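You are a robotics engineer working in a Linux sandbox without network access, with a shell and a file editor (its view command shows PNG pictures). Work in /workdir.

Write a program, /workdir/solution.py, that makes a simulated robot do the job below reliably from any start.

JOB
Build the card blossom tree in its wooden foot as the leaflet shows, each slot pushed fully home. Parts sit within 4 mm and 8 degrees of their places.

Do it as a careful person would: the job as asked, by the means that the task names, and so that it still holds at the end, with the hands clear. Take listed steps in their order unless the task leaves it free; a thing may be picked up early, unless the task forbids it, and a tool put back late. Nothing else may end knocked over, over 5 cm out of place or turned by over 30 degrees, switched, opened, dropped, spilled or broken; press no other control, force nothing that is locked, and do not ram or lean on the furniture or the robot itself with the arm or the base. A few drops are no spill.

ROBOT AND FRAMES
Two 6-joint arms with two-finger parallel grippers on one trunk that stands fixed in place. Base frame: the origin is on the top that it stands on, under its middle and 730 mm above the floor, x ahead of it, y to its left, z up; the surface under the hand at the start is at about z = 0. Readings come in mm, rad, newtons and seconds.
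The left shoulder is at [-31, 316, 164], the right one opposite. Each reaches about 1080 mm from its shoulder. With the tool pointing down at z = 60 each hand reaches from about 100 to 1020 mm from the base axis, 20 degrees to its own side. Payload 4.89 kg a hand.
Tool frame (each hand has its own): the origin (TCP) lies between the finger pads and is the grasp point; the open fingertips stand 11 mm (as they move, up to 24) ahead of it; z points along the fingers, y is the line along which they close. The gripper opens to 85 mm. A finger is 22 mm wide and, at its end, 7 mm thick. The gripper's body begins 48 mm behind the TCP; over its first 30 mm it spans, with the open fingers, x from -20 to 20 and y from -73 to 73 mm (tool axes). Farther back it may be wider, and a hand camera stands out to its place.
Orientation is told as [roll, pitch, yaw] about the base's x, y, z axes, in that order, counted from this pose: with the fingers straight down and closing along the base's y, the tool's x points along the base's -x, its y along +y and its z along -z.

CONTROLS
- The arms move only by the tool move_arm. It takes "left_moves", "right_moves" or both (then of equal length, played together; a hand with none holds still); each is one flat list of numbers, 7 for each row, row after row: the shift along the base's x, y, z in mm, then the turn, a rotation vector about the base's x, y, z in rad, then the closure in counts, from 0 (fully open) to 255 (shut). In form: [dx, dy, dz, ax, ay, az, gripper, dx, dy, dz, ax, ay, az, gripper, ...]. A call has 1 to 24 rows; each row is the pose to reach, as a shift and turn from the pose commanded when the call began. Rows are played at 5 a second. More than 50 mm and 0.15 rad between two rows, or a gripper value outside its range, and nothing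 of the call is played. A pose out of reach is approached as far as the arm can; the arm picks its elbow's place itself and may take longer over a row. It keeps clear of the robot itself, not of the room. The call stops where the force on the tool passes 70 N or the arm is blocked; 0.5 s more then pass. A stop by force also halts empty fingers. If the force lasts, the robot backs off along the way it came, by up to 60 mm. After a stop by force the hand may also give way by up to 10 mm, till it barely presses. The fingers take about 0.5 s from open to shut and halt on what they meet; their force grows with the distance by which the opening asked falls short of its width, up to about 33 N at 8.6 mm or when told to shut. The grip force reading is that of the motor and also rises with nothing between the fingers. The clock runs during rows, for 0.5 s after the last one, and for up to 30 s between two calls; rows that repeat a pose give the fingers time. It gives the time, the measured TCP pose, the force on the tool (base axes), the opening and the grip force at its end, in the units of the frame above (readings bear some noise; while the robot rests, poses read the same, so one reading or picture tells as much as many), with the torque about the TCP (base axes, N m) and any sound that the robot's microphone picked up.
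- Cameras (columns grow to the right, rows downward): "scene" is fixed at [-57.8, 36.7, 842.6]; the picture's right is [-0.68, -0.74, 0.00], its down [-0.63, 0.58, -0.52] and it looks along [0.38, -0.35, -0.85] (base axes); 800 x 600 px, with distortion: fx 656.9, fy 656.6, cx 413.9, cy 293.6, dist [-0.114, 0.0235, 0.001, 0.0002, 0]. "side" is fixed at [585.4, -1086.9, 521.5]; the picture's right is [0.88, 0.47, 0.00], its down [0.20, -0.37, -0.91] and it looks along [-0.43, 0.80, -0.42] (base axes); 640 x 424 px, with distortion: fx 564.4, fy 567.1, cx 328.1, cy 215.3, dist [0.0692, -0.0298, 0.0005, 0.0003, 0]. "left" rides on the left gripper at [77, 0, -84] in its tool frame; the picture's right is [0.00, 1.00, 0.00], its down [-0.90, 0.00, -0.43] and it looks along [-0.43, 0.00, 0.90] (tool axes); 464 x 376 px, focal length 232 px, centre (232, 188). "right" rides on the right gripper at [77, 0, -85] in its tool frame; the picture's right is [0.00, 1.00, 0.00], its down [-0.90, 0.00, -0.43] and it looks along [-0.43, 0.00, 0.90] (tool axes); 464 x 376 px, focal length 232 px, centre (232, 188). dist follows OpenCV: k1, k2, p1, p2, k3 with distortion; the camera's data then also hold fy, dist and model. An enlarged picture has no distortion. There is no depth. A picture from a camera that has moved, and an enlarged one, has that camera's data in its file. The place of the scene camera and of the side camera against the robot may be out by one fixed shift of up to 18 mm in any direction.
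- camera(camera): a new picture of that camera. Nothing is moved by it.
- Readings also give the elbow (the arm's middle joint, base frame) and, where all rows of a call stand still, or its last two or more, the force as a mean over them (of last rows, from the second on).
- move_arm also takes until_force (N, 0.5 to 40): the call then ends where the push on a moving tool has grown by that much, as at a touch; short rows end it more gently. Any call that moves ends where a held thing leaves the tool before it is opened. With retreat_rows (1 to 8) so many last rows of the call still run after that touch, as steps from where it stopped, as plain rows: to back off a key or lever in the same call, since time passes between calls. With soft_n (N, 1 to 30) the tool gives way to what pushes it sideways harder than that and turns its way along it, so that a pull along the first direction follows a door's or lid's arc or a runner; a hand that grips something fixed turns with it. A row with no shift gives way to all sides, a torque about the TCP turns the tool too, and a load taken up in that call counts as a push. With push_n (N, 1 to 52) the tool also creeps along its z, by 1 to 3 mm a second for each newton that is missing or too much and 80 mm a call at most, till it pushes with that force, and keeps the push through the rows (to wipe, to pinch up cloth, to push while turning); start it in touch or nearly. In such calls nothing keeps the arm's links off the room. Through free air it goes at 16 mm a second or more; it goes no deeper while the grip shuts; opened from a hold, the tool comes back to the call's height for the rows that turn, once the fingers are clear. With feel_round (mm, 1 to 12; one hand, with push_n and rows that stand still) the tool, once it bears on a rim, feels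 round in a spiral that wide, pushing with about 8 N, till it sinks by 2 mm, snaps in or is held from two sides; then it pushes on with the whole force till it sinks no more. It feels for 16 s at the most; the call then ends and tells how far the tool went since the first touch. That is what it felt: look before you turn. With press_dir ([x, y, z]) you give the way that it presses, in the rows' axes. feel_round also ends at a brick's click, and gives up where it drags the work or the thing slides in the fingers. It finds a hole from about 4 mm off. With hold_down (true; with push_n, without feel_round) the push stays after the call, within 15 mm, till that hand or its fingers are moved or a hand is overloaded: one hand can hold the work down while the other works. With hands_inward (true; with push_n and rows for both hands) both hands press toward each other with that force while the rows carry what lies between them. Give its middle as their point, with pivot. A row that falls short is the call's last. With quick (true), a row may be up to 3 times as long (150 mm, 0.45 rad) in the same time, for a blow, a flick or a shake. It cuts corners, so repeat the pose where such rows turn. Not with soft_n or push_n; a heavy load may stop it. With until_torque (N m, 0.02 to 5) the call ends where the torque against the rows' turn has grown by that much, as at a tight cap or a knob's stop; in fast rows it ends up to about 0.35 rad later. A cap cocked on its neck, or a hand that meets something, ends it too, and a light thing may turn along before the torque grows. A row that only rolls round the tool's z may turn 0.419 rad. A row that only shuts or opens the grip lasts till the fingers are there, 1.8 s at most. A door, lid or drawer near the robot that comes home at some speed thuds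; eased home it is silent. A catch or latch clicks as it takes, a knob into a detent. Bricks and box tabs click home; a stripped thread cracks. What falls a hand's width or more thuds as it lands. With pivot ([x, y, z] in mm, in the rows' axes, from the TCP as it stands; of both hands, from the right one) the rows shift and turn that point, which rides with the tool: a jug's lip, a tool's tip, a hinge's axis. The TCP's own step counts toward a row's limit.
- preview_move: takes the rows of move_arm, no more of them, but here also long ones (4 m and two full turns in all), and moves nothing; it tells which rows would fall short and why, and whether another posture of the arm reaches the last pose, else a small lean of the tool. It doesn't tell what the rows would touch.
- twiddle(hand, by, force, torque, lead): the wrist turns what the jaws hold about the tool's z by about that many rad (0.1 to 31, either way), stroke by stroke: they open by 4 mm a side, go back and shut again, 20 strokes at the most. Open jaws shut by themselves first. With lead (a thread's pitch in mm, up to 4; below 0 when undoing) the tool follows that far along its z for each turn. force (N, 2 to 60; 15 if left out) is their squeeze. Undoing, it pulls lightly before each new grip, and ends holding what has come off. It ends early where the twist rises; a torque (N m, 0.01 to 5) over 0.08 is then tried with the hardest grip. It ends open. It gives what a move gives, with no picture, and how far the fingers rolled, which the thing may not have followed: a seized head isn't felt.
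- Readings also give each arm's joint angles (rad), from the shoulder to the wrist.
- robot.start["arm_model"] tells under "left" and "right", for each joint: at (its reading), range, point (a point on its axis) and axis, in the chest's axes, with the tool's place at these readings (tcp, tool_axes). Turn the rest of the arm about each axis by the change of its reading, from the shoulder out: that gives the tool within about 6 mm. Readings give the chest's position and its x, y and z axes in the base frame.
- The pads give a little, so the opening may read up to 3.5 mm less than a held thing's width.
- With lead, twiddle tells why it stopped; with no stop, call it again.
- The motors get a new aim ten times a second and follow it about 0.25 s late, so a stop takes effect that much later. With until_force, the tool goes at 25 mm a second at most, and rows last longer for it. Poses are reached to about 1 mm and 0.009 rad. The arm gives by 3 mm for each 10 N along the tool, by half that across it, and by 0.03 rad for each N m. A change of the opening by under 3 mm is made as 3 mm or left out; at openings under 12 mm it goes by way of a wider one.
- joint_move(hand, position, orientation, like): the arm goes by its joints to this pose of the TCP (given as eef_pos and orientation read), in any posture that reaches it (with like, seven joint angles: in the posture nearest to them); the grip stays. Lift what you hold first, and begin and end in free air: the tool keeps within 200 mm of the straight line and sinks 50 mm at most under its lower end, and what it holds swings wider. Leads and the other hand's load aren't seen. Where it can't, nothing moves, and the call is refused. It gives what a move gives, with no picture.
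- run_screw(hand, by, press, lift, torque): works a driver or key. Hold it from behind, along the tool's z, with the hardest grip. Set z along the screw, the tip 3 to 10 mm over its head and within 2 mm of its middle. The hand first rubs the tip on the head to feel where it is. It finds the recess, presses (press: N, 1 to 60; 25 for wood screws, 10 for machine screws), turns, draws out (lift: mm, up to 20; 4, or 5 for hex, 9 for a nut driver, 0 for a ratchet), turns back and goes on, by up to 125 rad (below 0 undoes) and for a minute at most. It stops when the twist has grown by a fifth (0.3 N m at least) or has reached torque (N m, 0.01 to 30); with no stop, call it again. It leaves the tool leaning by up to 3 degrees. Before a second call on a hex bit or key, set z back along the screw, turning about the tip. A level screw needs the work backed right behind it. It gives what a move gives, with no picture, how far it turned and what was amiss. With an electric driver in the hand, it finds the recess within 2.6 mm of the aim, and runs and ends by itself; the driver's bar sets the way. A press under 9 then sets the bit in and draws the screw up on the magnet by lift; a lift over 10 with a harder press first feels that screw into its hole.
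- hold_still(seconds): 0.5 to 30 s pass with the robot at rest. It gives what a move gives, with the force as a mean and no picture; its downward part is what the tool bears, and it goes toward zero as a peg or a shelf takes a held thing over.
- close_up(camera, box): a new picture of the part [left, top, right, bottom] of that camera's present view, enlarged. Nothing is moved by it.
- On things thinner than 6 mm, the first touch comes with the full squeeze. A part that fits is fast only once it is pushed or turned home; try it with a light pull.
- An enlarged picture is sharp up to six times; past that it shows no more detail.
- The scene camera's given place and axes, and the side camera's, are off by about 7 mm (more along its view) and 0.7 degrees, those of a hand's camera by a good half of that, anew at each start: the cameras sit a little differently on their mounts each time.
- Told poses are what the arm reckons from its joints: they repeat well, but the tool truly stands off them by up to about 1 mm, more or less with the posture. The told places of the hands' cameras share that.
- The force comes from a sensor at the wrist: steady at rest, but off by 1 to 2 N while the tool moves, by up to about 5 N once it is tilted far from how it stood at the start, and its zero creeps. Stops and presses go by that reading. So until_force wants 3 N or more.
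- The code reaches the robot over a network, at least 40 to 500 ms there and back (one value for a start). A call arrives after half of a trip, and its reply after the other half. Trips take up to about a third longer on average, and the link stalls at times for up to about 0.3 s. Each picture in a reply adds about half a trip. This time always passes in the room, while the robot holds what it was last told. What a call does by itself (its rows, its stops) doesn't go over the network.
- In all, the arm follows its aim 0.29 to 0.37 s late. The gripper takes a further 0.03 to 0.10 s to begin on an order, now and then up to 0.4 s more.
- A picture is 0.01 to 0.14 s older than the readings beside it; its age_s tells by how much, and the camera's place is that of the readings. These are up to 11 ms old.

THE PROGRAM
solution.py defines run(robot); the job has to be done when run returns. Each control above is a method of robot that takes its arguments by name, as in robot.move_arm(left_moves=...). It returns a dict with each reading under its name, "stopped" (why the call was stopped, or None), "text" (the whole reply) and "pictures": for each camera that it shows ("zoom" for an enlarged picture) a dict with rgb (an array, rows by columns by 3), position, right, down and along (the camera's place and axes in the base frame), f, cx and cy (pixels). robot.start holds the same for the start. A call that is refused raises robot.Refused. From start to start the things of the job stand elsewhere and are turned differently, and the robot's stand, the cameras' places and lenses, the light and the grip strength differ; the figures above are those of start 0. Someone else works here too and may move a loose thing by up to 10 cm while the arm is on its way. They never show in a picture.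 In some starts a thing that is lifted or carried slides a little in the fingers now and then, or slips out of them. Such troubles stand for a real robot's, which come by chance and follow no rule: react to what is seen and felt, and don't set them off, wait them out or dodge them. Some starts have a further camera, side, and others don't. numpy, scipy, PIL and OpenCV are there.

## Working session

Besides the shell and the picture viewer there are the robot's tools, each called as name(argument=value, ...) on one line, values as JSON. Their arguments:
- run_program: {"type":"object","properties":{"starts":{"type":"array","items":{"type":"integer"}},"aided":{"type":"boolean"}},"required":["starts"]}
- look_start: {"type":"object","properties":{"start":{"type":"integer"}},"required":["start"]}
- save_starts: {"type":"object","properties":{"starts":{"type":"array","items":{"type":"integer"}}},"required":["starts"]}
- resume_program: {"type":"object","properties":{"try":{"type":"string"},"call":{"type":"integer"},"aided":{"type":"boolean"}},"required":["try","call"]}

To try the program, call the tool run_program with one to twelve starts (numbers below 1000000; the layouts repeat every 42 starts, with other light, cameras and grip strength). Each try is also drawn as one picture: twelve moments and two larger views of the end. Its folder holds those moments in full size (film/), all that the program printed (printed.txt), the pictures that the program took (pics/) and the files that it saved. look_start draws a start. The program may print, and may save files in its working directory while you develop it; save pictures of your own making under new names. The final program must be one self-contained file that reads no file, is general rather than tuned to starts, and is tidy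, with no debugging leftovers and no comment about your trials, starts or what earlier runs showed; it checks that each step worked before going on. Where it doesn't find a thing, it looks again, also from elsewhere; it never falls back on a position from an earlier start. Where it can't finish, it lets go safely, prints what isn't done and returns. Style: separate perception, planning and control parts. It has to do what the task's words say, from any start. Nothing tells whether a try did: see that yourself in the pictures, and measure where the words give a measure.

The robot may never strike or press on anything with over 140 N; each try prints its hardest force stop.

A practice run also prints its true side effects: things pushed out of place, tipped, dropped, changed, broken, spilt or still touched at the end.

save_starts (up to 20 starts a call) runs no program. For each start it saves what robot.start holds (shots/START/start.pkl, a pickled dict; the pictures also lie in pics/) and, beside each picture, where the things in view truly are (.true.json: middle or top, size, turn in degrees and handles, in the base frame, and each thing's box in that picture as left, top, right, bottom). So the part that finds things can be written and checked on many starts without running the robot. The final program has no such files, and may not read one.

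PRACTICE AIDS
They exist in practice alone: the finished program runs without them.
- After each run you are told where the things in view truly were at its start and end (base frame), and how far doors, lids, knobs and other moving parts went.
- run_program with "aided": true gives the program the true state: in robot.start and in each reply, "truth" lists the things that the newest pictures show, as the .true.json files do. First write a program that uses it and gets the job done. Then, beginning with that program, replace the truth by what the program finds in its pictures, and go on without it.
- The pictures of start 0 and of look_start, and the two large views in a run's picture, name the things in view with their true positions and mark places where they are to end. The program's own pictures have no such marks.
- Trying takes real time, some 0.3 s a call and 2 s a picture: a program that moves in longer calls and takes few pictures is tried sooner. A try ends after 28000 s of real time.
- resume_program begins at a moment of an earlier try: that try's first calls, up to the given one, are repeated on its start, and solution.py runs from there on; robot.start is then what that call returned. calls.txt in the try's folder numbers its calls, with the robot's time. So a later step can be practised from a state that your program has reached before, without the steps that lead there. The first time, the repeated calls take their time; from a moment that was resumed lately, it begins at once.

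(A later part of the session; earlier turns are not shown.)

```bash
cd /workdir; cat dev/src/50_edges.py dev/src/55_sight.py
```

```text
# ======================================================================================
# Perception: matching the edges of known shapes to pictures
# ======================================================================================

COLOUR_AXES = np.array([[1 / 3, 1 / 3, 1 / 3], [1.0, -1.0, 0.0], [0.4, 0.4, -0.8]], np.float32).T
DIRECTIONS = 8
FIRM = 1e-4
CAMERA_SLACK = np.array([0.4, 0.4, 0.4, 0.0015, 0.0015, 0.0015])
MOUNT_ERROR = np.array([4.0, 4.0, 4.0, 0.008, 0.008, 0.008])
ON_TABLE = np.array([30.0, 30.0, FIRM, FIRM, FIRM, 0.3])
CARD_PLAY = np.array([0.5, 0.3, 0.1, 0.015, 0.002, 0.007])
DISC_PLAY = np.array([0.5, 0.5, 0.2, 0.02, 0.005, 0.01])
EDGE_NOISE = 1.2
SEARCH_STEP = np.array([12.0, 12.0, 0.13])


class Picture:
    """A picture from a hand's camera, with the robot as it stood then."""

    def __init__(self, data, hand, scene):
        self.hand = hand
        self.told = np.eye(4)
        self.told[:3] = np.c_[data["right"], data["down"], data["along"], data["position"]]
        self.focal, self.centre = data["f"], np.array([data["cx"], data["cy"]]) - 0.5
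        self.colours = cv2.GaussianBlur(np.log(data["rgb"].astype(np.float32) + 12) @ COLOUR_AXES, (0, 0), 0.7)
        self.size = np.array(self.colours.shape[1::-1])
        self.slopes = [cv2.Sobel(self.colours, -1, *order, scale=1 / 8) for order in ((1, 0), (0, 1))]
        self.grain = np.median(np.linalg.norm(np.dstack(self.slopes), axis=-1))
        robot = np.concatenate([MAST_SPHERES] + [np.r_[fixed_spheres(arm), scene.arm_spheres(arm)] for arm in HANDS])
        self.robot = robot[np.linalg.norm(robot[:, :3] - self.told[:3, 3], axis=1) > robot[:, 3] + 15]

    def project(self, camera, points, tangents):
        """Pixels of edge points, the edges' directions there in pixels per mm, and the points' depths."""
        local, along = apply(inverse(camera), points), tangents @ camera[:3, :3]
        depth = np.maximum(local[..., 2:], 1.0)
        flat = local[..., :2] / depth
        return flat * self.focal + self.centre, (along[..., :2] - flat * along[..., 2:]) * self.focal / depth, depth

    def contains(self, pixels, border=3):
        return ((pixels > border) & (pixels < self.size - 1 - border)).all(-1)

    def unhidden(self, camera, things, name, points):
        """Which points of a thing neither the robot nor any thing hides."""
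        eye = camera[:3, 3]
        clear = self.contains(self.project(camera, points, points)[0]) & ~spheres_hide(self.robot, eye, points)
        for other, thing in things.items():
            into = inverse(thing.pose)
            margin = -0.7 if other in (name, things[name].on) else 0.3
            clear[clear] = ~thing.shape.hides(apply(into, eye), apply(into, points[clear]), margin)
        return clear

    def visible_edges(self, camera, things, name):
        """Which edge points of a thing should show."""
        thing = things[name]
        edges = thing.shape.edges
        facing = (edges.faces * unit(apply(inverse(thing.pose), camera[:3, 3]) - edges.points)[:, None]).sum(-1)
        shown = (facing.max(1) > 0.04) & (edges.creases | (facing.min(1) <= 0.04))
        shown[shown] = self.unhidden(camera, things, name, apply(thing.pose, edges.points[shown]))
        return shown

    def edge_offsets(self, pixels, normals, spreads):
        """How far along its normal each expected edge is found, and how sure that is (0 to 1)."""
        reach = int(min(2.5 * spreads.max(), 30)) + 2
        steps = np.arange(-reach, reach + 1)
        tangents = normals @ np.array([[0, 1], [-1, 0]])
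        lines = pixels[:, None] + steps[:, None] * normals[:, None]
        taps = [(lines + shift * tangents[:, None]).astype(np.float32) for shift in (-1.5, 0, 1.5)]
        slopes = np.stack([sum(cv2.remap(slope, tap, None, cv2.INTER_LINEAR) for tap in taps) / 3
                           for slope in self.slopes], axis=-1)
        across, along = (np.linalg.norm((slopes * way[:, None, None]).sum(-1), axis=-1) for way in (normals, tangents))
        before, middle, behind = across[:, :-2], across[:, 1:-1], across[:, 2:]
        peaks = (middle > before) & (middle >= behind) & (middle > 1.5 * along[:, 1:-1])
        offsets = steps[1:-1] + peaks * 0.5 * (behind - before) / np.maximum(2 * middle - before - behind, 1e-9)
        strengths = peaks * middle ** 4 / (middle ** 4 + (2 * self.grain) ** 4)
        masses = strengths * np.exp(-0.5 * (offsets / spreads[:, None]) ** 2)
        total = masses.sum(1)
        return (masses * offsets).sum(1) / np.maximum(total, 1e-9), total / (total + 0.25)

    def directed_edges(self):
        """For each of several directions, a map of the edges that run that way."""
        x, y = self.slopes
        doubled = cv2.GaussianBlur(np.dstack([(y * y - x * x).sum(-1), -2 * (x * y).sum(-1)]), (0, 0), 1.0)
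        power = np.linalg.norm(doubled, axis=-1)
        angles = 2 * np.pi * np.arange(DIRECTIONS) / DIRECTIONS
        aligned = np.maximum(unit(doubled) @ np.array([np.cos(angles), np.sin(angles)], np.float32), 0) ** 2
        return aligned * (power / (power + (3 * self.grain) ** 2))[..., None]

    def votes(self, camera, points, tangents, tolerance):
        """For each set of edge points (n, m, 3), how well the picture's edges agree within a tolerance in mm."""
        radius = round(tolerance * self.focal / max(abs(camera[2, 3]), 150))
        near = cv2.dilate(self.directed_edges, cv2.getStructuringElement(cv2.MORPH_ELLIPSE, (2 * radius + 1,) * 2))
        near -= near.mean(-1, keepdims=True)
        pixels, runs, _ = self.project(camera, points, tangents)
        columns, rows = np.moveaxis(np.clip(pixels + 0.5, 0, self.size - 1).astype(int), -1, 0)
        directions = np.round(np.arctan2(runs[..., 1], runs[..., 0]) * DIRECTIONS / np.pi).astype(int) % DIRECTIONS
        return (near[rows, columns, directions] * self.contains(pixels)).mean(-1)


def spheres_hide(spheres, eye, points):
    rays, centres = points - eye, spheres[:, :3] - eye
    lengths = np.linalg.norm(rays, axis=1, keepdims=True)
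    ahead = rays / lengths @ centres.T
    nearest = np.clip(ahead, 0, lengths)
    return ((centres ** 2).sum(1) - 2 * nearest * ahead + nearest ** 2 < spheres[:, 3] ** 2).any(1)


def twist_of(frame):
    return np.r_[frame[:3, 3], Rotation.from_matrix(frame[:3, :3]).as_rotvec()]


def twist_rows(frame, points, pulls):
    """How edge offsets change as a frame shifts along its own axes and turns about them."""
    pulls = pulls @ frame[:3, :3]
    return np.c_[pulls, np.cross(apply(inverse(frame), points), pulls)]


def play_of(thing):
    """How far a thing may stand off its due pose, along and about its own axes."""
    return ON_TABLE if thing.on is None else DISC_PLAY if thing.kind == "disc" else CARD_PLAY


class Fit:
    """Adjusts the poses of things, and the mount of the camera, until their edges lie on those in pictures.

    play tells for each thing to be adjusted how far it may stand off its due pose. Afterwards,
    support tells for each of them the share of its edges that were found, and shown how many
    edge points should have been visible.
    """

    def __init__(self, things, play, pictures, mount, mount_play=np.full(6, FIRM)):
        self.things, self.play, self.pictures = dict(things), play, pictures
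        self.first_poses = {name: things[name].pose for name in play}
        self.first_mount = self.mount = mount
        self.mount_play = mount_play
        self.slack = [np.eye(4)] * len(pictures)
        self.support, self.shown = {}, {}

    def camera(self, index):
        return self.pictures[index].told @ self.mount @ self.slack[index]

    def run(self, spreads):
        """Fits from coarse to fine; each spread tells in mm how far off an edge is expected."""
        for spread in spreads:
            shown = [{name: picture.visible_edges(self.camera(index), self.things, name) for name in self.play}
                     for index, picture in enumerate(self.pictures)]
            for _ in range(3):
                self.improve(shown, spread)
        return self

    def score(self, names):
        """The share of these things' edges that were found; it counts for less where few are in view."""
        return sum(self.support[name] * self.shown[name] for name in names) / (sum(map(self.shown.get, names)) + 20)

    def carriers(self, name):
        """A thing and those beneath it, as far as they are being adjusted."""
        return [name] + self.carriers(self.things[name].on) if name in self.play else []

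    def deviations(self):
        """How far each thing, each picture's camera and the mount stand off their due poses, and how far they may."""
        offsets = []
        for name in self.play:
            thing = self.things[name]
            due = self.things[thing.on].pose @ thing.seat if thing.on in self.things else self.first_poses[name]
            offsets.append(inverse(due) @ thing.pose)
        offsets += self.slack + [inverse(self.first_mount) @ self.mount]
        allowed = [*self.play.values()] + [CAMERA_SLACK] * len(self.slack) + [self.mount_play]
        return np.concatenate([twist_of(offset) for offset in offsets]), np.concatenate(allowed)

    def measure(self, index, shown, spread):
        """For the edge points in a picture: their things, their offsets, their weights and the rows of the fit."""
        picture, camera, names = self.pictures[index], self.camera(index), list(self.play)
        owners = np.repeat(np.arange(len(names)), [shown[name].sum() for name in names])
        things = [(self.things[name].pose, self.things[name].shape.edges, shown[name]) for name in names]
        points = np.concatenate([apply(frame, edges.points[chosen]) for frame, edges, chosen in things])
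        tangents = np.concatenate([edges.tangents[chosen] @ frame[:3, :3].T for frame, edges, chosen in things])
        pixels, runs, depth = picture.project(camera, points, tangents)
        normals, scales = unit(runs[:, ::-1] * (1, -1)), picture.focal / depth
        offsets, sureness = picture.edge_offsets(pixels, normals, np.maximum(spread * scales[:, 0], 0.8))
        pulls = scales * np.c_[normals, -(normals * (pixels - picture.centre)).sum(1) / picture.focal] @ camera[:3, :3].T
        rows = np.zeros((len(points), len(names) + len(self.pictures) + 1, 6))
        rows[:, -1] = rows[:, len(names) + index] = -twist_rows(camera, points, pulls)
        for number, name in enumerate(names):
            own = owners == number
            for carrier in self.carriers(name):
                rows[own, names.index(carrier)] = twist_rows(self.things[carrier].pose, points[own], pulls[own])
        return owners, offsets, sureness, np.minimum(np.linalg.norm(runs, axis=1), 1), rows.reshape(len(points), -1)

    def improve(self, shown, spread):
        """One step of weighted least squares."""
        deviations, allowed = self.deviations()
        matrix, vector = np.diag(allowed ** -2.0), -deviations / allowed ** 2
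        found, expected = np.zeros((2, len(self.play)))
        for index, chosen in enumerate(shown):
            if any(mask.any() for mask in chosen.values()):
                owners, offsets, sureness, lengths, rows = self.measure(index, chosen, spread)
                weighted = rows.T * (sureness * lengths / EDGE_NOISE ** 2)
                matrix, vector = matrix + weighted @ rows, vector + weighted @ offsets
                found += np.bincount(owners, sureness * lengths, len(found))
                expected += np.bincount(owners, lengths, len(found))
        self.support, self.shown = dict(zip(self.play, found / (expected + 1))), dict(zip(self.play, expected))
        twists = allowed * np.linalg.solve(matrix * np.outer(allowed, allowed), vector * allowed)
        changes = [pose(twist[:3], twist[3:]) for twist in twists.reshape(-1, 6)]
        for name, change in zip(self.play, changes):
            self.things = moved_things(self.things, name, self.things[name].pose @ change)
        self.slack = [slack @ change for slack, change in zip(self.slack, changes[len(self.play):])]
        self.mount = self.mount @ changes[-1]


def telling_edges(things, names):
    """Edge points of these things that show from above, and their directions, shuffled, in the first one's frame."""
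    points, tangents = [], []
    for name in names:
        edges, frame = things[name].shape.edges, inverse(things[names[0]].pose) @ things[name].pose
        placed = apply(frame, edges.points)
        chosen = edges.creases & (placed[:, 2] > 2 * things[names[0]].shape.half[2] - 1)
        chosen |= (name == "leaflet") & (edges.faces[..., 0].min(1) < -0.5)
        points.append(placed[chosen][::1 if name == names[0] else 3])
        tangents.append((edges.tangents[chosen] @ frame[:3, :3].T)[::1 if name == names[0] else 3])
    points, tangents = np.concatenate(points), np.concatenate(tangents)
    order = np.random.default_rng(0).permutation(len(points))
    return points[order], tangents[order]


def grid_of_places(low, high):
    """Places (x, y, yaw) between two bounds."""
    return np.stack(np.meshgrid(*map(np.arange, low, high, SEARCH_STEP)), axis=-1).reshape(-1, 3)


def likely_places(views, edges, places):
    """The three best places on and between those of a grid for a thing with these edges.

    A view is a picture and the pose of its camera.
    """
    step = SEARCH_STEP
    neighbours = np.array(list(itertools.product((-1, 0, 1), repeat=3)))
    for level in range(4):
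        used = [column[:120 if level else 60] for column in edges]
        scores = np.concatenate([place_scores(views, used, batch, 0.6 * step[0] + 1.5)
                                 for batch in np.array_split(places, len(places) // 12000 + 1)])
        best = distinct(places[np.argsort(-scores)], 1.2 * step if level < 3 else (25, 25, 0.4), 300 >> level)
        step = step / 2
        places = (best[:, None] + neighbours * step).reshape(-1, 3)
    return best[:3]


def place_scores(views, edges, places, tolerance):
    turns = np.swapaxes(Rotation.from_euler("z", places[:, 2:]).as_matrix(), 1, 2)
    points = edges[0] @ turns + (places * (1, 1, 0))[:, None]
    return sum(picture.votes(camera, points, edges[1] @ turns, tolerance) for picture, camera in views)


def distinct(places, spacing, count):
    """The first places of a list that do not lie within a spacing of an earlier one."""
    kept = []
    places = places[:40 * count]
    while len(places) and len(kept) < count:
        kept.append(places[0])
        places = places[(np.abs(places - places[0]) > spacing).any(1)]
    return np.array(kept)


# ======================================================================================
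# Perception: finding the things
# ======================================================================================

TABLE_AREA = ((-20, -760), (520, 330))
LEAFLET_AREA = ((420, -520, -0.45), (680, 100, 0.45))
NEARBY = np.array([130.0, 130.0, 0.8])
FROM_AFAR, FROM_NEAR = (6, 4, 2.5, 1.5, 0.8, 0.4), (2.5, 1.5, 0.8, 0.4)
SURE_SCORE, FOUND_SCORE, LEAST_SCORE = 0.5, 0.42, 0.3
UPPER_MIDDLE = np.array([77, 0, 387, 251])
IN_FINGERS = np.array([10.0, 0.3, 10.0, 0.003, 0.2, 0.003])
FACE_ON = pose(turn=(np.pi / 2, 0, 0))


def unpacked_kit():
    """All things with the parts that they hold at first, far off the table until they are found."""
    away = pose((-5000, 0, 0))
    things = {root: Thing(root, away) for root in ROOTS}
    for index, card in enumerate(CARDS):
        things[card] = Thing(card, away @ stand_seat(index), "stand", seat=stand_seat(index))
    for rack, count in RACKS.items():
        for index in range(count):
            seat = rack_seat(rack, index)
            things[f"disc {index + 1} of {rack}"] = Thing("disc", away @ seat, rack, seat=seat)
    return things


def vacant(things, root, places):
    """Those places at which no other thing stands."""
    centres = np.c_[places[:, :2], np.full(len(places), 15.0)]
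    gaps = [SHAPES[other].distance(apply(inverse(things[other].pose), centres)) for other in ROOTS if other != root]
    return places[np.min(gaps, axis=0) > 25]


def tint(fit, name):
    """How red and how yellow a card or disc looks in the pictures of a fit."""
    thing, samples = fit.things[name], [np.zeros((1, 3))]
    for index, picture in enumerate(fit.pictures):
        camera = fit.camera(index)
        facing = unit(apply(inverse(thing.pose), camera[:3, 3]))[1]
        points = apply(thing.pose, thing.shape.face() + (0, np.sign(facing) * CARD_THICKNESS / 2, 0))
        points = points[picture.unhidden(camera, fit.things, name, points) & (abs(facing) > 0.2)]
        columns, rows = np.round(picture.project(camera, points, points)[0]).astype(int).T
        samples.append(picture.colours[rows, columns])
    return np.median(np.concatenate(samples), axis=0)[1:]


def coloured(fit):
    """The things of a fit, with the discs sorted into the colours that the tips take."""
    tints = {name: tint(fit, name) for name, thing in fit.things.items() if thing.kind == "disc"}
    yellow = max(tints, key=lambda name: tints[name][1] - 0.4 * tints[name][0])
    order = sorted(set(tints) - {yellow}, key=lambda name: -tints[name][0]) + [yellow]
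    return {**fit.things, **{name: replace(fit.things[name], colour=tip.colour) for name, tip in zip(order, TIPS)}}


class Sight:
    """Takes pictures with the hands' cameras, and tells from them where things are."""

    def __init__(self, robot):
        self.robot = robot
        self.mounts = {hand: np.eye(4) for hand in HANDS}
        self.mount_play = dict.fromkeys(HANDS, MOUNT_ERROR)

    def picture(self, scene, hand, box=None):
        if box is None:
            return Picture(self.robot.camera(camera=hand)["pictures"][hand], hand, scene)
        return Picture(self.robot.close_up(camera=hand, box=box.tolist())["pictures"]["zoom"], hand, scene)

    def picture_of(self, scene, hand, names):
        """A picture that is enlarged to these things."""
        points = np.concatenate([apply(scene.pose_of(name), scene.things[name].shape.edges.points) for name in names])
        local = apply(inverse(scene.tool(hand) @ CAMERA_MOUNT), points)
        shares = local[:, :2] / np.maximum(local[:, 2:], 30) * CAMERA_FOCAL / CAMERA_SIZE + 0.5
        low, high = np.clip(shares.min(0) - 0.04, 0, 1), np.clip(shares.max(0) + 0.04, 0, 1)
        half = max((high - low).max() / 2, 0.1)
        middle = np.clip((low + high) / 2, half, 1 - half)
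        box = np.r_[(middle - half) * CAMERA_SIZE, (middle + half) * CAMERA_SIZE]
        return self.picture(scene, hand, box if half < 0.47 else None)

    def fit(self, things, names, pictures, spreads):
        hand = pictures[0].hand
        play = {name: play_of(things[name]) for name in names}
        return Fit(things, play, pictures, self.mounts[hand], self.mount_play[hand]).run(spreads)

    def search(self, scene, root, pictures, low, high):
        """The best fit of a thing and its parts between two bounds (x, y, yaw)."""
        things, group = scene.posed_things(), scene.group(root)
        views = [(picture, picture.told @ self.mounts[picture.hand]) for picture in pictures]
        places = likely_places(views, telling_edges(things, group), vacant(things, root, grid_of_places(low, high)))
        fits = [self.fit(moved_things(things, root, level_pose(*place)), group, pictures, FROM_AFAR[:-1])
                for place in places]
        return max(fits, key=lambda fit: fit.score(group))

    def find_anywhere(self, scene, root, pictures):
        """The scene with a thing found anywhere on the table, or None."""
        period = np.pi / 2 if root == "foot" else np.pi
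        first_yaw = yaw_of(scene.things[root].pose) - period / 2
        bounds = LEAFLET_AREA if root == "leaflet" else np.c_[TABLE_AREA, (first_yaw, first_yaw + period)]
        fit, group = self.search(scene, root, pictures, *bounds), scene.group(root)
        if fit.score(group) < FOUND_SCORE:
            return None
        green_is_short = root == "stand" and not scene.known and tint(fit, "tall")[0] > tint(fit, "short")[0]
        return scene.found_at(root, fit.things[root].pose @ level_pose(0, 0, np.pi * green_is_short))

    def calibrate(self, scene, hand, pictures):
        """Finds how a camera sits on its hand, and with that the exact places and the colours of the things."""
        fit = self.fit(scene.posed_things(), [name for name in scene.things if name != "leaflet"], pictures, FROM_AFAR)
        self.mounts[hand], self.mount_play[hand] = fit.mount, np.full(6, FIRM)
        plain = any(thing.kind == "disc" and thing.colour is None for thing in scene.things.values())
        return replace(scene, things=coloured(fit) if plain else fit.things)

    def glance(self, scene, hand):
        """The scene with those things found anew that a wide picture shows to have left their places."""
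        pictures = [self.picture(scene, hand)]
        for root in ROOTS:
            group, frame = scene.group(root), scene.things[root].pose
            fit = self.fit(scene.posed_things(), group, pictures, FROM_NEAR[:-1])
            if fit.shown[root] > 60 and fit.score(group) < SURE_SCORE:
                middle = np.r_[frame[:2, 3], yaw_of(frame)]
                other = self.search(scene, root, pictures, middle - NEARBY, middle + NEARBY)
                if other.score(group) > max(fit.score(group) + 0.1, FOUND_SCORE):
                    scene = scene.found_at(root, other.things[root].pose)
        return scene

    def look(self, scene, hand, root):
        """A fit of a thing and its parts to an enlarged picture."""
        group = scene.group(root)
        return self.fit(scene.posed_things(), group, [self.picture_of(scene, hand, group)], FROM_NEAR)

    def held_pose(self, scene, viewer, part, root):
        """The pose of a part that may have slid in the other hand's fingers, measured against a thing; or None."""
        things, group = scene.posed_things(), scene.group(root)
        pictures = [self.picture_of(scene, viewer, group + [part]), self.picture_of(scene, viewer, [part])]
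        steady = {name: 0.3 * play_of(things[name]) if name != root else np.full(6, FIRM) for name in group}
        mount = Fit(things, steady, pictures[:1], self.mounts[viewer], 0.4 * MOUNT_ERROR).run(FROM_NEAR).mount
        edges = things[part].shape.edges
        plane = things[part].pose @ pose(things[part].shape.centre) @ FACE_ON
        into = inverse(plane) @ things[part].pose
        order = np.random.default_rng(0).permutation(np.flatnonzero(edges.creases))
        outline = apply(into, edges.points[order]), edges.tangents[order] @ into[:3, :3].T
        views = [(pictures[0], inverse(plane) @ pictures[0].told @ mount)]
        places = likely_places(views, outline, grid_of_places((-36, -36, -0.52), (37, 37, 0.53)))
        fits = []
        for x, y, turn in [(0, 0, 0)] + [(x, y, turn + more) for x, y, turn in places for more in (0, -0.25, 0.25)]:
            slid = {**things, part: replace(things[part], pose=plane @ level_pose(x, y, turn) @ into)}
            fits.append(Fit(slid, {part: IN_FINGERS}, pictures, mount).run(FROM_NEAR))
        best = max(fits, key=lambda fit: fit.score([part]))
        return best.things[part].pose if best.score([part]) > LEAST_SCORE else None
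```

```bash
cd /workdir; cat dev/src/60_paths.py dev/src/70_control.py
```

```text
# ======================================================================================
# Planning: paths through free air
# ======================================================================================

TRAVEL_ROOM = 22.0
ROWS_PER_CALL = 23
JOINT_LEVERS = np.array([600.0, 700.0, 600.0, 400.0, 300.0, 150.0])


def joint_distance(a, b):
    """Roughly how far the hand travels between two sets of joint angles."""
    return np.linalg.norm((a - b) * JOINT_LEVERS, axis=-1)


def joint_line(a, b, step):
    return np.linspace(a, b, int(joint_distance(a, b) / step) + 2)


def held_parts(scene):
    return [arm.part for arm in scene.arms.values() if arm.part]


def shoulder_gaps(scene, hand, headings):
    """Gaps between the things on the table and the shoulder of an upright arm that swings round."""
    joints = np.c_[headings, np.tile(REST[1:], (len(headings), 1))]
    return scene.thing_gaps(link_spheres(hand, joints)[:, UPPER_LINKS], held_parts(scene)).min(1)


def find_route(scene, hand, goal):
    """Joint angles of the corners of a free path to the goal, or None."""
    start = scene.arms[hand].joints
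    ends = np.array([start, goal])
    end_tools = forward_kinematics(hand, ends)
    end_gaps = np.array(scene.clearances(hand, ends)) - 1
    if end_gaps[:, 1].min() < 0:
        return None
    end_gaps[0] = np.minimum(end_gaps[0], shoulder_gaps(scene, hand, np.linspace(*ends[:, 0], 60)).min() - 1)
    least_heading = JOINT_LOW[0] if scene.known else ends[:, 0].min() - 0.01

    def free(joints):
        """The room asked for grows from what there is at both ends to TRAVEL_ROOM."""
        tcp = forward_kinematics(hand, joints)[:, None, :3, 3]
        growth = np.array([0, 0.06, 0.06])[:, None, None] * np.linalg.norm(tcp - end_tools[:, :3, 3], axis=-1)
        wanted = np.minimum((end_gaps[:, None, :] + growth).min(-1), TRAVEL_ROOM)
        roomy = (np.array(scene.clearances(hand, joints)) >= wanted).all(0)
        return roomy & well_posed(joints) & (joints[:, 0] >= least_heading)

    raised = [shifted(tool, np.outer((50, 120, 220, 350), UP)) for tool in end_tools]
    raised, reached = inverse_kinematics(hand, np.concatenate(raised))
    drawn_in = [np.r_[end[0], REST[1:5], end[5]] for end in ends]
    helpers = np.concatenate([raised[reached], drawn_in])
    random = np.random.default_rng(0)
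    nodes, verdicts = ends, {}
    for spread in (0.15, 0.3, 0.5, 0.7):
        nodes = np.concatenate([nodes, helpers[free(helpers)]])
        route = shortest_route(nodes, verdicts, lambda a, b: free(joint_line(a, b, 14.0)).all())
        if route is not None:
            return route
        helpers = nodes[random.integers(len(nodes), size=30)] + random.normal(0, spread, (30, 6))
    return None


def shortest_route(nodes, verdicts, passable):
    """Shortest way from node 0 to node 1. Only edges of promising routes are checked."""
    lengths = joint_distance(nodes[:, None], nodes) + 100
    for _ in range(150):
        for (a, b), verdict in verdicts.items():
            if not verdict:
                lengths[a, b] = lengths[b, a] = np.inf
        distances, previous = dijkstra(lengths, indices=1, return_predecessors=True)
        if np.isinf(distances[0]):
            return None
        route = [0]
        while route[-1] != 1:
            route.append(previous[route[-1]])
        for edge in zip(route, route[1:]):
            if edge not in verdicts:
                verdicts[edge] = passable(nodes[edge[0]], nodes[edge[1]])
            if not verdicts[edge]:
                break
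        else:
            return nodes[route]
    return None


def route_legs(scene, hand, route):
    """A route as legs of tool poses at even times: slower where it is tight, and eased at both ends."""
    for a, b in zip(route, route[1:]):
        joints = joint_line(a, b, 10.0)
        tools = forward_kinematics(hand, joints)
        stride = np.clip(1.6 * np.min(scene.clearances(hand, joints)[1:], axis=0), 18, 46)[1:]
        shifts, turns = np.array([gap(*pair) for pair in zip(tools, tools[1:])]).T
        swings = np.abs(joints[1] - joints[0]).max()
        times = np.r_[0, np.cumsum(np.maximum(np.maximum(shifts / stride, turns / 0.125), swings / 0.15))]
        legs = int(times[-1] / (ROWS_PER_CALL - 3)) + 1
        count = int(times[-1] / legs) + 3
        speeds = np.minimum(1, 0.36 * np.minimum(np.arange(count) + 1, count - np.arange(count)))
        for leg in range(legs):
            moments = (leg + np.cumsum(speeds) / speeds.sum()) * times[-1] / legs
            shares = np.interp(moments, times, np.linspace(0, 1, len(times)))
            yield forward_kinematics(hand, a + np.outer(shares, b - a))


@functools.lru_cache(maxsize=None)
def lowest_heading(scene, hand):
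    """How far an arm can swing outward from rest before its shoulder meets something."""
    if not scene.known:
        return scene.arms[hand].joints[0]
    headings = np.linspace(REST[0], JOINT_LOW[0], 120)
    blocked = shoulder_gaps(scene, hand, headings) < scene.least_room[0]
    return headings[np.argmax(blocked)] if blocked.any() else JOINT_LOW[0]


def roomy_poses(scene, hand, tools):
    """Those of these tool poses at which a hand can stand with room around it."""
    joints, good = inverse_kinematics(hand, tools)
    good &= joints[:, 0] > lowest_heading(scene, hand)
    if good.any():
        links, *others = scene.clearances(hand, joints[good])
        good[good] = (links > scene.least_room[0] + 2) & (np.min(others, axis=0) > TRAVEL_ROOM)
    return np.reshape(tools, (-1, 4, 4))[good]


# ======================================================================================
# Planning: where to look from
# ======================================================================================

CLEAR_OF_FINGERS = 0.3
SURVEY_ROUNDS = [
    [((290, 40, 0), 520, -0.3, 0.1), ((300, -230, 0), 540, -0.9, 0.25), ((280, -480, 0), 630, -1.8, 0.58),
     ((250, -220, 0), 560, -2.6, 0.3)],
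    [((250, 120, 0), 500, 1.6, 0.3), ((480, -220, 0), 560, -0.6, 0.45), ((250, -520, 0), 640, -1.5, 0.62),
     ((150, -150, 0), 520, 3.0, 0.4)]]


def viewing_tool(target, distance, azimuth, slope):
    """Tool pose whose camera sees the target, clear of the fingers, along an azimuth and a slope from straight down."""
    camera = level_pose(target[0], target[1], azimuth, target[2]) @ pose(turn=(0, -slope, 0))
    camera = camera @ np.array([[0, 1, 0, 0], [1, 0, 0, 0], [0, 0, -1, distance], [0, 0, 0, 1]])
    return camera @ pose(turn=(-CLEAR_OF_FINGERS, 0, 0)) @ inverse(CAMERA_MOUNT)


def views_around(scene, hand, target, distances, slope):
    """Tool poses that see the target from up to six sides, at the first of the distances that leaves room."""
    views = []
    for side, azimuth in enumerate(np.radians(np.arange(-150, 151, 60))):
        choices = [viewing_tool(target, distance, azimuth + aside, slope)
                   for aside in (0, 0.35, -0.35) for distance in distances[side % len(distances)]]
        views += list(roomy_poses(scene, hand, choices)[:1])
    return sorted(views, key=lambda tool: inverse_kinematics(hand, tool)[0][0, 5])


def views_of_load(scene, viewer):
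    """Tool poses from which a hand's camera sees the face of the part in the other hand, the best first."""
    part = scene.arms[OTHER[viewer]].part
    frame, shape = scene.pose_of(part), scene.things[part].shape
    centre, outline = apply(frame, shape.centre), apply(frame, shape.spheres()[:, :3])
    robot = np.concatenate([scene.arm_spheres(OTHER[viewer]), MAST_SPHERES] + [fixed_spheres(hand) for hand in HANDS])

    def merit(tool):
        eye = (tool @ CAMERA_MOUNT)[:3, 3]
        hidden = spheres_hide(robot, eye, outline)
        for thing in (thing for thing in scene.things.values() if thing.on not in HANDS):
            hidden |= thing.shape.hides(apply(inverse(thing.pose), eye), apply(inverse(thing.pose), outline), 1.0)
        return abs(unit(eye - centre) @ frame[:3, 1]) * (1 - hidden.mean()) - np.linalg.norm(eye - centre) / 5000

    choices = [viewing_tool(centre, *view) for view in
               itertools.product((260, 370, 500), np.arange(18) * np.pi / 9, (0.7, 0.9, 1.1))]
    rated = sorted(((merit(tool), tool) for tool in roomy_poses(scene, viewer, choices)), key=lambda pair: -pair[0])
    return [tool for value, tool in rated if value > 0.15]


# ======================================================================================
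# Control: arms and grippers
# ======================================================================================

FULL_OPENING = 85.0
LEAST_HELD_WIDTH = 1.0


class Slipped(Trouble):
    """The part is no longer between the fingers."""


class Arms:
    """Moves the arms and grippers, and keeps the latest readings."""

    def __init__(self, robot):
        self.robot = robot
        self.reading = robot.start
        self.closure = dict.fromkeys(HANDS, 0)
        self.holding = dict.fromkeys(HANDS, False)

    def tool(self, hand):
        turn = Rotation.from_euler("xyz", self.reading[f"{hand}_orientation"]).as_rotvec()
        return pose(self.reading[f"{hand}_eef_pos"], turn) @ TOOL_DOWN

    def joints(self, hand):
        return inverse_kinematics(hand, self.tool(hand))[0][0]

    def width(self, hand):
        return self.reading[f"{hand}_width"]

    def check_grips(self):
        for hand in HANDS:
            if self.holding[hand] and self.width(hand) < LEAST_HELD_WIDTH:
                self.holding[hand] = False
                raise Slipped(f"the part slipped out of the {hand} hand")

    def pause(self):
        """Lets the arms come to rest."""
        self.reading = self.robot.hold_still(seconds=0.5)
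        self.check_grips()

    def play(self, hand, rows, until_force=None):
        """Plays rows of a shift and a turn in one call. Tells whether it ended early at a touch."""
        aim = self.tool(hand)[:3, 3] + rows[-1][:3]
        moves = np.c_[rows, np.full(len(rows), self.closure[hand])].ravel().tolist()
        guard = {"until_force": until_force} if until_force else {}
        try:
            self.reading = self.robot.move_arm(**{f"{hand}_moves": moves}, **guard)
        except self.robot.Refused as refusal:
            raise Trouble(f"a move was refused: {refusal}") from refusal
        self.check_grips()
        stopped = self.reading["stopped"]
        if stopped and guard and "as much as was asked" in stopped:
            return True
        if stopped:
            raise Trouble(f"the {hand} arm was stopped: {stopped}")
        if np.linalg.norm(self.tool(hand)[:3, 3] - aim) > 20:
            raise Trouble(f"the {hand} arm fell short of its aim")
        return False

    def follow(self, hand, tools, until_force=None):
        """Moves the tool through these poses in one call."""
        origin = self.tool(hand)
        rows = [np.r_[tool[:3, 3] - origin[:3, 3], turn_between(origin, tool)] for tool in tools]
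        return self.play(hand, rows, until_force)

    def slide(self, hand, target, stride, until_force=None):
        """Moves the tool to a pose in a straight line."""
        origin = self.tool(hand)
        distance, angle = gap(origin, target)
        count = int(max(distance, 200 * angle) / stride) + 1
        tools = [blend(origin, target, (row + 1) / count) for row in range(count)]
        return any(self.follow(hand, tools[first:first + ROWS_PER_CALL], until_force)
                   for first in range(0, count, ROWS_PER_CALL))

    def shift(self, hand, way, stride, until_force=None):
        """Shifts the tool and leaves its aim alone in all other respects, so that an exact alignment is kept."""
        count = int(np.linalg.norm(way) / stride) + 1
        calls = np.array_split(np.tile(np.r_[way, 0, 0, 0] / count, (count, 1)), (count - 1) // ROWS_PER_CALL + 1)
        return any(self.play(hand, np.cumsum(steps, axis=0), until_force) for steps in calls)

    def go_to_height(self, hand, height, stride, until_force=None):
        return self.shift(hand, (height - self.tool(hand)[2, 3]) * UP, stride, until_force)

    def align(self, hand, target, point):
        """Brings the tool to a pose close by, and a point of its frame as exactly over its place as the motors allow."""
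        self.slide(hand, target, 5.0)
        for _ in range(4):
            self.pause()
            error = (apply(target, point) - apply(self.tool(hand), point)) * (1, 1, 0)
            if np.linalg.norm(error) < 0.6:
                break
            self.shift(hand, error, 5.0)
        distance, angle = gap(self.tool(hand), target)
        if distance > 4 or angle > 0.025:
            raise Trouble(f"the {hand} arm cannot line its hand up")

    def open(self, hand, opening):
        self.holding[hand] = False
        closure = round(255 * (1 - opening / FULL_OPENING))
        if closure != self.closure[hand]:
            self.closure[hand] = closure
            self.play(hand, np.zeros((2, 6)))

    def grip(self, hand):
        """Shuts the fingers. Tells whether they hold something as thick as a card."""
        self.open(hand, 0.0)
        self.pause()
        self.holding[hand] = LEAST_HELD_WIDTH < self.width(hand) < CARD_THICKNESS + 1.5
        return self.holding[hand]
```

```bash
cd /workdir; cat dev/src/65_job_plan.py
```

```text
# ======================================================================================
# Planning: which hand takes which part, and how
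# ======================================================================================

WORK_OPENING = 17.0
GOOD_ROOM = np.array([22.0, 6.5, 8.0])
HOVER_ROOM = 18.0
LONGEST_DRAG = 42.0
WIDEST_TWIST = 0.35
DRAG_COST = 8.0
FAIR_COST = 20.0
WAITING_COST = 4.0


@dataclass(frozen=True, eq=False)
class Grasp:
    """The tool's pose in the frame of a part, and how awkward that is."""
    tool: np.ndarray
    cost: float


@dataclass(frozen=True)
class Pick:
    """Takes a part out of its seat; rise is the height over the seat at which the hand hovers."""
    hand: str
    part: str
    grasp: Grasp
    rise: float


@dataclass(frozen=True)
class Place:
    """Puts the part in a hand into a seat, which is a pose in the frame of what it is to rest on."""
    hand: str
    part: str
    on: str
    seat: np.ndarray
    rise: float


@dataclass(frozen=True)
class Drag(Pick):
    """Draws a thing over the table to a goal, by a part that sits in it."""
    goal: np.ndarray


def grasps_round(spots, steepest):
    """Grasps that lean in a part's plane. A spot is (x, z, how far the fingertips pass it, cost)."""
    grasps = []
    for x, z, depth, cost in spots:
        for lean, roll in itertools.product(range(-steepest, steepest + 1, 15), (0, np.pi)):
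            frame = pose((x, 0, z), (0, np.radians(lean), 0)) @ TOOL_DOWN
            grasps.append(Grasp(frame @ pose((0, 0, depth - FINGERTIP), (0, 0, roll)), cost + (lean / 20) ** 2))
    return sorted(grasps, key=lambda grasp: grasp.cost)


BRANCH_SPOTS = [(55, 153, 12, 6), (-55, 153, 12, 6), (105, 113, 12, 14), (-105, 113, 12, 14)]
GRASPS = {"short": grasps_round([(0, 110, 19, 0), (0, 118, 12, 1.5)] + BRANCH_SPOTS, 60),
          "tall": grasps_round([(0, 185, 19, 0), (0, 193, 12, 1.5)] + BRANCH_SPOTS, 60),
          "disc": grasps_round([(0, 0, -5, 0)], 60)}


def cost_of(option):
    return option[0]


def passage(scenes, hand, tools, heading, touching=()):
    """Gaps (3, n) in all these scenes along a line of tool poses, as far as the arm can follow it."""
    joints, reached = inverse_kinematics(hand, tools)
    reached &= joints[:, 0] > heading
    reached[1:] &= np.abs(np.diff(joints, axis=0)).max(1) < 0.3
    joints = joints[np.logical_and.accumulate(reached)]
    gaps = np.full((3, len(joints)), FAR)
    for scene in scenes:
        if len(joints):
            gaps = np.minimum(gaps, scene.clearances(hand, joints, touching, alone=True))
        roomy = np.logical_and.accumulate((gaps.T >= scene.least_room).all(1))
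        joints, gaps = joints[roomy], gaps[:, roomy]
    return gaps


def tightness(gaps):
    return 6 * (np.maximum(1 - gaps.min(1) / GOOD_ROOM, 0) ** 2).sum()


def in_view(tools, point):
    """From which tool poses a point lies well within the picture of the hand's camera."""
    cameras = tools @ CAMERA_MOUNT
    local = ((point - cameras[:, :3, 3])[:, None, :] @ cameras[:, :3, :3])[:, 0]
    return (np.abs(local[:, :2]) * CAMERA_FOCAL < 0.42 * CAMERA_SIZE * local[:, 2:]).all(1)


def crosses_short_card(thing):
    return thing.kind == "tall" and thing.on == "foot"


def freeing_rise(thing):
    """The lift that takes a seated part well clear of its seat."""
    return 150.0 if crosses_short_card(thing) else 45.0


@functools.lru_cache(maxsize=None)
def plausible_grasps(scene, hand, name):
    """The grasps with which a hand can stand at a seated part, and can see the seat from above."""
    thing = scene.things[name]
    grasps = GRASPS[thing.kind]
    tools = thing.pose @ np.array([grasp.tool for grasp in grasps])
    joints, good = inverse_kinematics(hand, tools)
    good &= in_view(tools, thing.pose[:3, 3] - freeing_rise(thing) * UP)
    good &= joints[:, 0] > lowest_heading(scene, hand)
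    if good.any():
        gaps = scene.with_arm(hand, opening=WORK_OPENING).clearances(hand, joints[good], alone=True)
        good[good] = (np.transpose(gaps) >= scene.least_room).all(1)
    return set(itertools.compress(grasps, good))


@functools.lru_cache(maxsize=None)
def access(scene, hand, name, grasp):
    """Cost of taking a seated part out, or of putting it in, and the height to hover over its seat."""
    thing = scene.things[name]
    first = round(freeing_rise(thing) / 15)
    rises = 15.0 * np.arange(first + 7)
    tools = shifted(thing.pose @ grasp.tool, np.outer(rises, UP))
    scenes = scene.with_arm(hand, opening=WORK_OPENING), scene.taken(hand, name, inverse(grasp.tool))
    supports = (thing.on, "short") if crosses_short_card(thing) else (thing.on,)
    gaps = passage(scenes, hand, tools, lowest_heading(scene, hand), supports)
    if gaps.shape[1] <= first:
        return np.inf, None
    room = np.minimum(gaps[1:, first:].min(0), HOVER_ROOM)
    hover = first + np.argmax(room > room.max() - 2)
    return tightness(gaps[:, :hover + 1]), rises[hover]


def best_transfer(source, target, hand, name, limit=np.inf):
    """Cost and grasp for taking a part from its seat in one scene to its seat in another."""
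    best = None
    if source.arms[hand].part or source.things[name].on in HANDS:
        return np.inf, None
    for grasp in GRASPS[source.things[name].kind]:
        if grasp.cost >= limit:
            break
        if not all(grasp in plausible_grasps(scene, hand, name) for scene in (source, target)):
            continue
        cost = grasp.cost + access(source, hand, name, grasp)[0]
        if cost < limit:
            cost += access(target, hand, name, grasp)[0]
        if cost < limit:
            limit, best = cost, grasp
    return (limit if best else np.inf), best


def carry(source, target, hand, name, limit=np.inf):
    """Cost and steps for one part, from where it is in one scene to its seat in another."""
    if source.arms[hand].part == name:
        cost, grasp, steps = None, Grasp(inverse(source.arms[hand].hold), 0.0), []
    else:
        cost, grasp = best_transfer(source, target, hand, name, limit)
        if grasp is None:
            return np.inf, []
        steps = [Pick(hand, name, grasp, access(source, hand, name, grasp)[1])]
    placing, rise = access(target, hand, name, grasp)
    return (cost if steps else placing), steps + [Place(hand, name, target.things[name].on, target.things[name].seat, rise)]


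def cheapest_carry(source, targets, hands, name, limit=np.inf):
    best = (np.inf, [])
    for hand, target in itertools.product(hands, targets):
        option = carry(source, target, hand, name, min(limit, best[0]))
        if option[0] < best[0]:
            best = option
    return best


def quarter_in_foot(scene, card):
    return round(wrap(yaw_of(scene.things[card].pose) - yaw_of(scene.things["foot"].pose)) / (np.pi / 2))


def dragged(scene, name, goal):
    return scene if goal is None else scene.moved(name, goal)


def after(scene, steps):
    """The scene once these steps are done."""
    for step in steps:
        if isinstance(step, Place):
            scene = scene.seated(step.part, step.on, step.seat)
        elif isinstance(step, Drag):
            scene = scene.moved(scene.root(step.part), step.goal)
    return scene


def plan_drag(scene, name, goal, hands=HANDS):
    """Cost and steps for drawing a thing on the table to a goal, if it has one."""
    if goal is None:
        return 0.0, []
    way = goal[:3, 3] - scene.things[name].pose[:3, 3]
    parts = [part for part, thing in scene.things.items() if thing.on == name]
    if not parts:
        return np.inf, []
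    handle = "tall" if "tall" in parts else max(parts, key=lambda part: scene.things[part].pose[:3, 3] @ way)
    moved = scene.moved(name, goal)
    cost, grasp, hand = min((best_transfer(scene, moved, hand, handle, 8.0) + (hand,) for hand in hands), key=cost_of)
    if grasp is None:
        return np.inf, []
    return DRAG_COST + cost / 2, [Drag(hand, handle, grasp, access(scene, hand, handle, grasp)[1], goal)]


def plan_cards(scene, quarter, goal, limit):
    """Cost and steps for the cards that are not in the foot yet, and for drawing the foot to its goal.

    quarter tells the short card's slot.
    """
    if scene.things["tall"].on == "foot":
        return plan_drag(scene, "foot", goal)
    started = scene.things["short"].on == "foot"
    halves = [scene] if started else [scene.seated("short", "foot", foot_seat(quarter + turn)) for turn in (0, 2)]
    half = dragged(halves[0], "foot", goal)
    trees = [half.seated("tall", "foot", foot_seat(quarter + turn)) for turn in (1, 3)]

    def short_card(source, targets, hands, room):
        cost, steps = (0.0, []) if started else cheapest_carry(source, targets, hands, "short", room)
        more, drag = plan_drag(after(source, steps), "foot", goal, hands) if cost < room else (0.0, [])
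        return cost + more, steps + drag

    cost, tall = cheapest_carry(half, trees, HANDS, "tall", limit)
    more, short = short_card(scene, halves, HANDS, limit - cost)
    best = (cost + more, short + tall)
    if started or held_parts(scene):
        return best
    # The short card in the foot can bar the way back to the stand: then both are taken out first.
    no_short, no_tall = scene.without("short"), scene.without("tall")
    halves = [half.without("tall") for half in halves]
    for hand, tall_first in itertools.product(HANDS, (False, True)):
        room = min(limit, best[0]) - WAITING_COST
        cost, tall = cheapest_carry(scene if tall_first else no_short, trees, [hand], "tall", room)
        more, short = short_card(no_tall if tall_first else scene, halves, [OTHER[hand]], room - cost)
        if cost + more < room:
            picks = tall[:1] + short[:1] if tall_first else short[:1] + tall[:1]
            best = (cost + more + WAITING_COST, picks + short[1:] + tall[1:])
    return best


def open_tips(scene):
    """The tips without a disc, in the leaflet's order."""
    return [tip for tip in TIPS
            if not any(thing.on == tip.card and gap(thing.seat, tip.seat())[0] < 1 for thing in scene.things.values())]


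def plan_disc(scene, tip):
    """Cost and steps for one tip, if a disc is left for it. Each hand favours the discs on its own side."""
    discs = [name for name, thing in scene.things.items() if thing.colour == tip.colour and thing.on not in CARDS]
    best = (np.inf if discs else 0.0, [])
    discs = [name for name in discs if name in held_parts(scene)] or discs
    for hand, handicap in zip(HANDS, (0.0, 1.5)):
        for name in sorted(discs, key=lambda name: scene.things[name].pose[1, 3] * MIRROR[hand][1]):
            targets = [scene.seated(name, tip.card, tip.seat() @ level_pose(0, 0, turn)) for turn in (0, np.pi)]
            cost, steps = cheapest_carry(scene, targets, [hand], name, best[0] - handicap - 0.5)
            if cost + handicap < best[0]:
                best = (cost + handicap, steps)
    return best


def plan_discs(scene, limit=np.inf):
    """Cost and steps for the open tips. A tip that the others bar is served first among its colour."""
    tips = open_tips(scene)
    for _ in range(4):
        cost, steps = 0.0, []
        for tip in tips:
            more, disc_steps = plan_disc(after(scene, steps), tip)
            cost, steps = cost + more, steps + disc_steps
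            if cost >= limit:
                break
        else:
            return cost, steps
        first = [other.colour for other in tips].index(tip.colour)
        if np.isfinite(cost) or tips[first] == tip:
            break
        tips.insert(first, tips.pop(tips.index(tip)))
    return np.inf, []


def free_goals(scene, name, distances, directions, twists=(0,)):
    """Poses close to its home to which a thing can be drawn over the table without meeting another."""
    group = scene.group(name)
    outline, _ = sample_outline(SHAPES[name].footprint[:, :2], 12.0)
    spheres = [np.c_[outline, np.tile((20.0, 2.0), (len(outline), 1))]]
    spheres += [placed_spheres((inverse(scene.things[name].pose) @ scene.things[part].pose)[None],
                               scene.things[part].shape.spheres())[0] for part in group if part != name]
    robot = np.concatenate([MAST_SPHERES] + [fixed_spheres(hand) for hand in HANDS])
    for distance, direction, twist in itertools.product(distances, directions, twists):
        goal = scene.things[name].seat @ level_pose(distance * np.cos(direction), distance * np.sin(direction), twist)
        passed = placed_spheres(np.array([blend(scene.things[name].pose, goal, 0.5), goal]), np.concatenate(spheres))
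        if min(scene.thing_gaps(passed, group).min(), sphere_gaps(passed, robot).min()) > 6:
            yield goal


def free_rack(scene, rack):
    """Steps after which each disc of a rack can be taken."""
    def open_to_a_hand(then):
        return all(any(np.isfinite(best_transfer(then, then, hand, disc)[0]) for hand in HANDS)
                   for disc in then.group(rack) if disc != rack)

    if not held_parts(scene) and not open_to_a_hand(scene):
        for goal in free_goals(scene, rack, [LONGEST_DRAG], (np.pi / 2, -np.pi / 2)):
            cost, steps = plan_drag(scene, rack, goal)
            if np.isfinite(cost) and open_to_a_hand(after(scene, steps)):
                return steps
    return []


def with_cards_in(scene, quarter):
    """The scene as it will be once both cards are in the foot."""
    for turn, card in enumerate(CARDS):
        if scene.things[card].on != "foot":
            scene = scene.seated(card, "foot", foot_seat(quarter + turn))
    return scene


def roomy_foot_goals(scene, quarter):
    """Some goals for the foot, the first of which leave the hands most ways to reach the tree's tips."""
    def ways(goal):
        tree = with_cards_in(scene.moved("foot", goal), quarter)
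        tips = [tip for tip in open_tips(tree) if tip.colour == "pink"] or open_tips(tree)
        trials = [tree.with_thing("trial", Thing("disc", np.eye(4))).seated("trial", tip.card, tip.seat()) for tip in tips]
        return min((sum(len(plausible_grasps(trial, hand, "trial")) for hand in HANDS) for trial in trials), default=1)

    def distance_from_arm(goal):
        return np.linalg.norm(goal[:3, 3] - ARM_BASE)

    goals = free_goals(scene, "foot", (LONGEST_DRAG / 2, LONGEST_DRAG), np.arange(16) * np.pi / 8,
                       (0, WIDEST_TWIST, -WIDEST_TWIST))
    rated = [(ways(goal), goal) for goal in sorted(goals, key=distance_from_arm, reverse=True)[:36]]
    return [goal for count, goal in sorted(rated, key=cost_of, reverse=True) if count][:12]


def plan_trunk(scene):
    """The steps that put the cards in, with the foot where its tips can be reached; or None."""
    quarters = [quarter_in_foot(scene, "short")] if scene.things["short"].on == "foot" else [0, 1]
    best_cost, best_steps, trees = 1000.0, None, []

    def foot_goals():
        yield None
        for number, goal in enumerate(roomy_foot_goals(scene, quarters[0]) if best_cost > FAIR_COST else ()):
            if best_cost > FAIR_COST + 2 * (number + 1):
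                yield goal

    for goal in foot_goals():
        for quarter in quarters:
            disc_cost = plan_discs(with_cards_in(dragged(scene, "foot", goal), quarter), best_cost)[0]
            if disc_cost < best_cost:
                trees.append((disc_cost, quarter, goal))
                cost, steps = plan_cards(scene, quarter, goal, best_cost - disc_cost)
                if disc_cost + cost < best_cost:
                    best_cost, best_steps = disc_cost + cost, steps
    if best_cost < FAIR_COST + 2 * DRAG_COST:
        return best_steps
    for stand_goal in free_goals(scene, "stand", [LONGEST_DRAG], np.arange(8) * np.pi / 4):
        drag_cost, drag = plan_drag(scene, "stand", stand_goal)
        for disc_cost, quarter, goal in sorted(trees, key=cost_of)[:6]:
            spent = drag_cost + disc_cost
            if spent < best_cost:
                cost, steps = plan_cards(after(scene, drag), quarter, goal, best_cost - spent)
                if spent + cost < best_cost:
                    best_cost, best_steps = spent + cost, drag + steps
    return best_steps


def plan_job(scene):
    """The steps that finish the tree, or None. Things that stand too tight are drawn aside a little."""
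    for cached in (access, plausible_grasps, lowest_heading):
        cached.cache_clear()
    steps = []
    for rack in RACKS:
        steps += free_rack(after(scene, steps), rack)
    trunk = plan_trunk(after(scene, steps))
    if trunk is None:
        return None
    cost, discs = plan_discs(after(scene, steps + trunk))
    return steps + trunk + discs if np.isfinite(cost) else None


def plan_put_back(scene, hand, origin):
    """The step that returns the part in a hand to the seat that it came from, or None."""
    name = scene.arms[hand].part
    seats = [origin.seat @ level_pose(0, 0, turn) for turn in (0, np.pi)]
    _, steps = cheapest_carry(scene, [scene.seated(name, origin.on, seat) for seat in seats], [hand], name)
    return steps[0] if steps else None


def lookout(scene, hand, hover):
    """The highest pose straight over a hovering hand's that leaves it as much room."""
    tools = shifted(hover, np.outer(np.arange(0, 121, 20), UP))
    gaps = passage([scene], hand, tools, lowest_heading(scene, hand))
    enough = (gaps >= np.minimum(gaps[:, :1], HOVER_ROOM) - 1).all(0)
    return tools[np.flatnonzero(enough).max(initial=0)]
```

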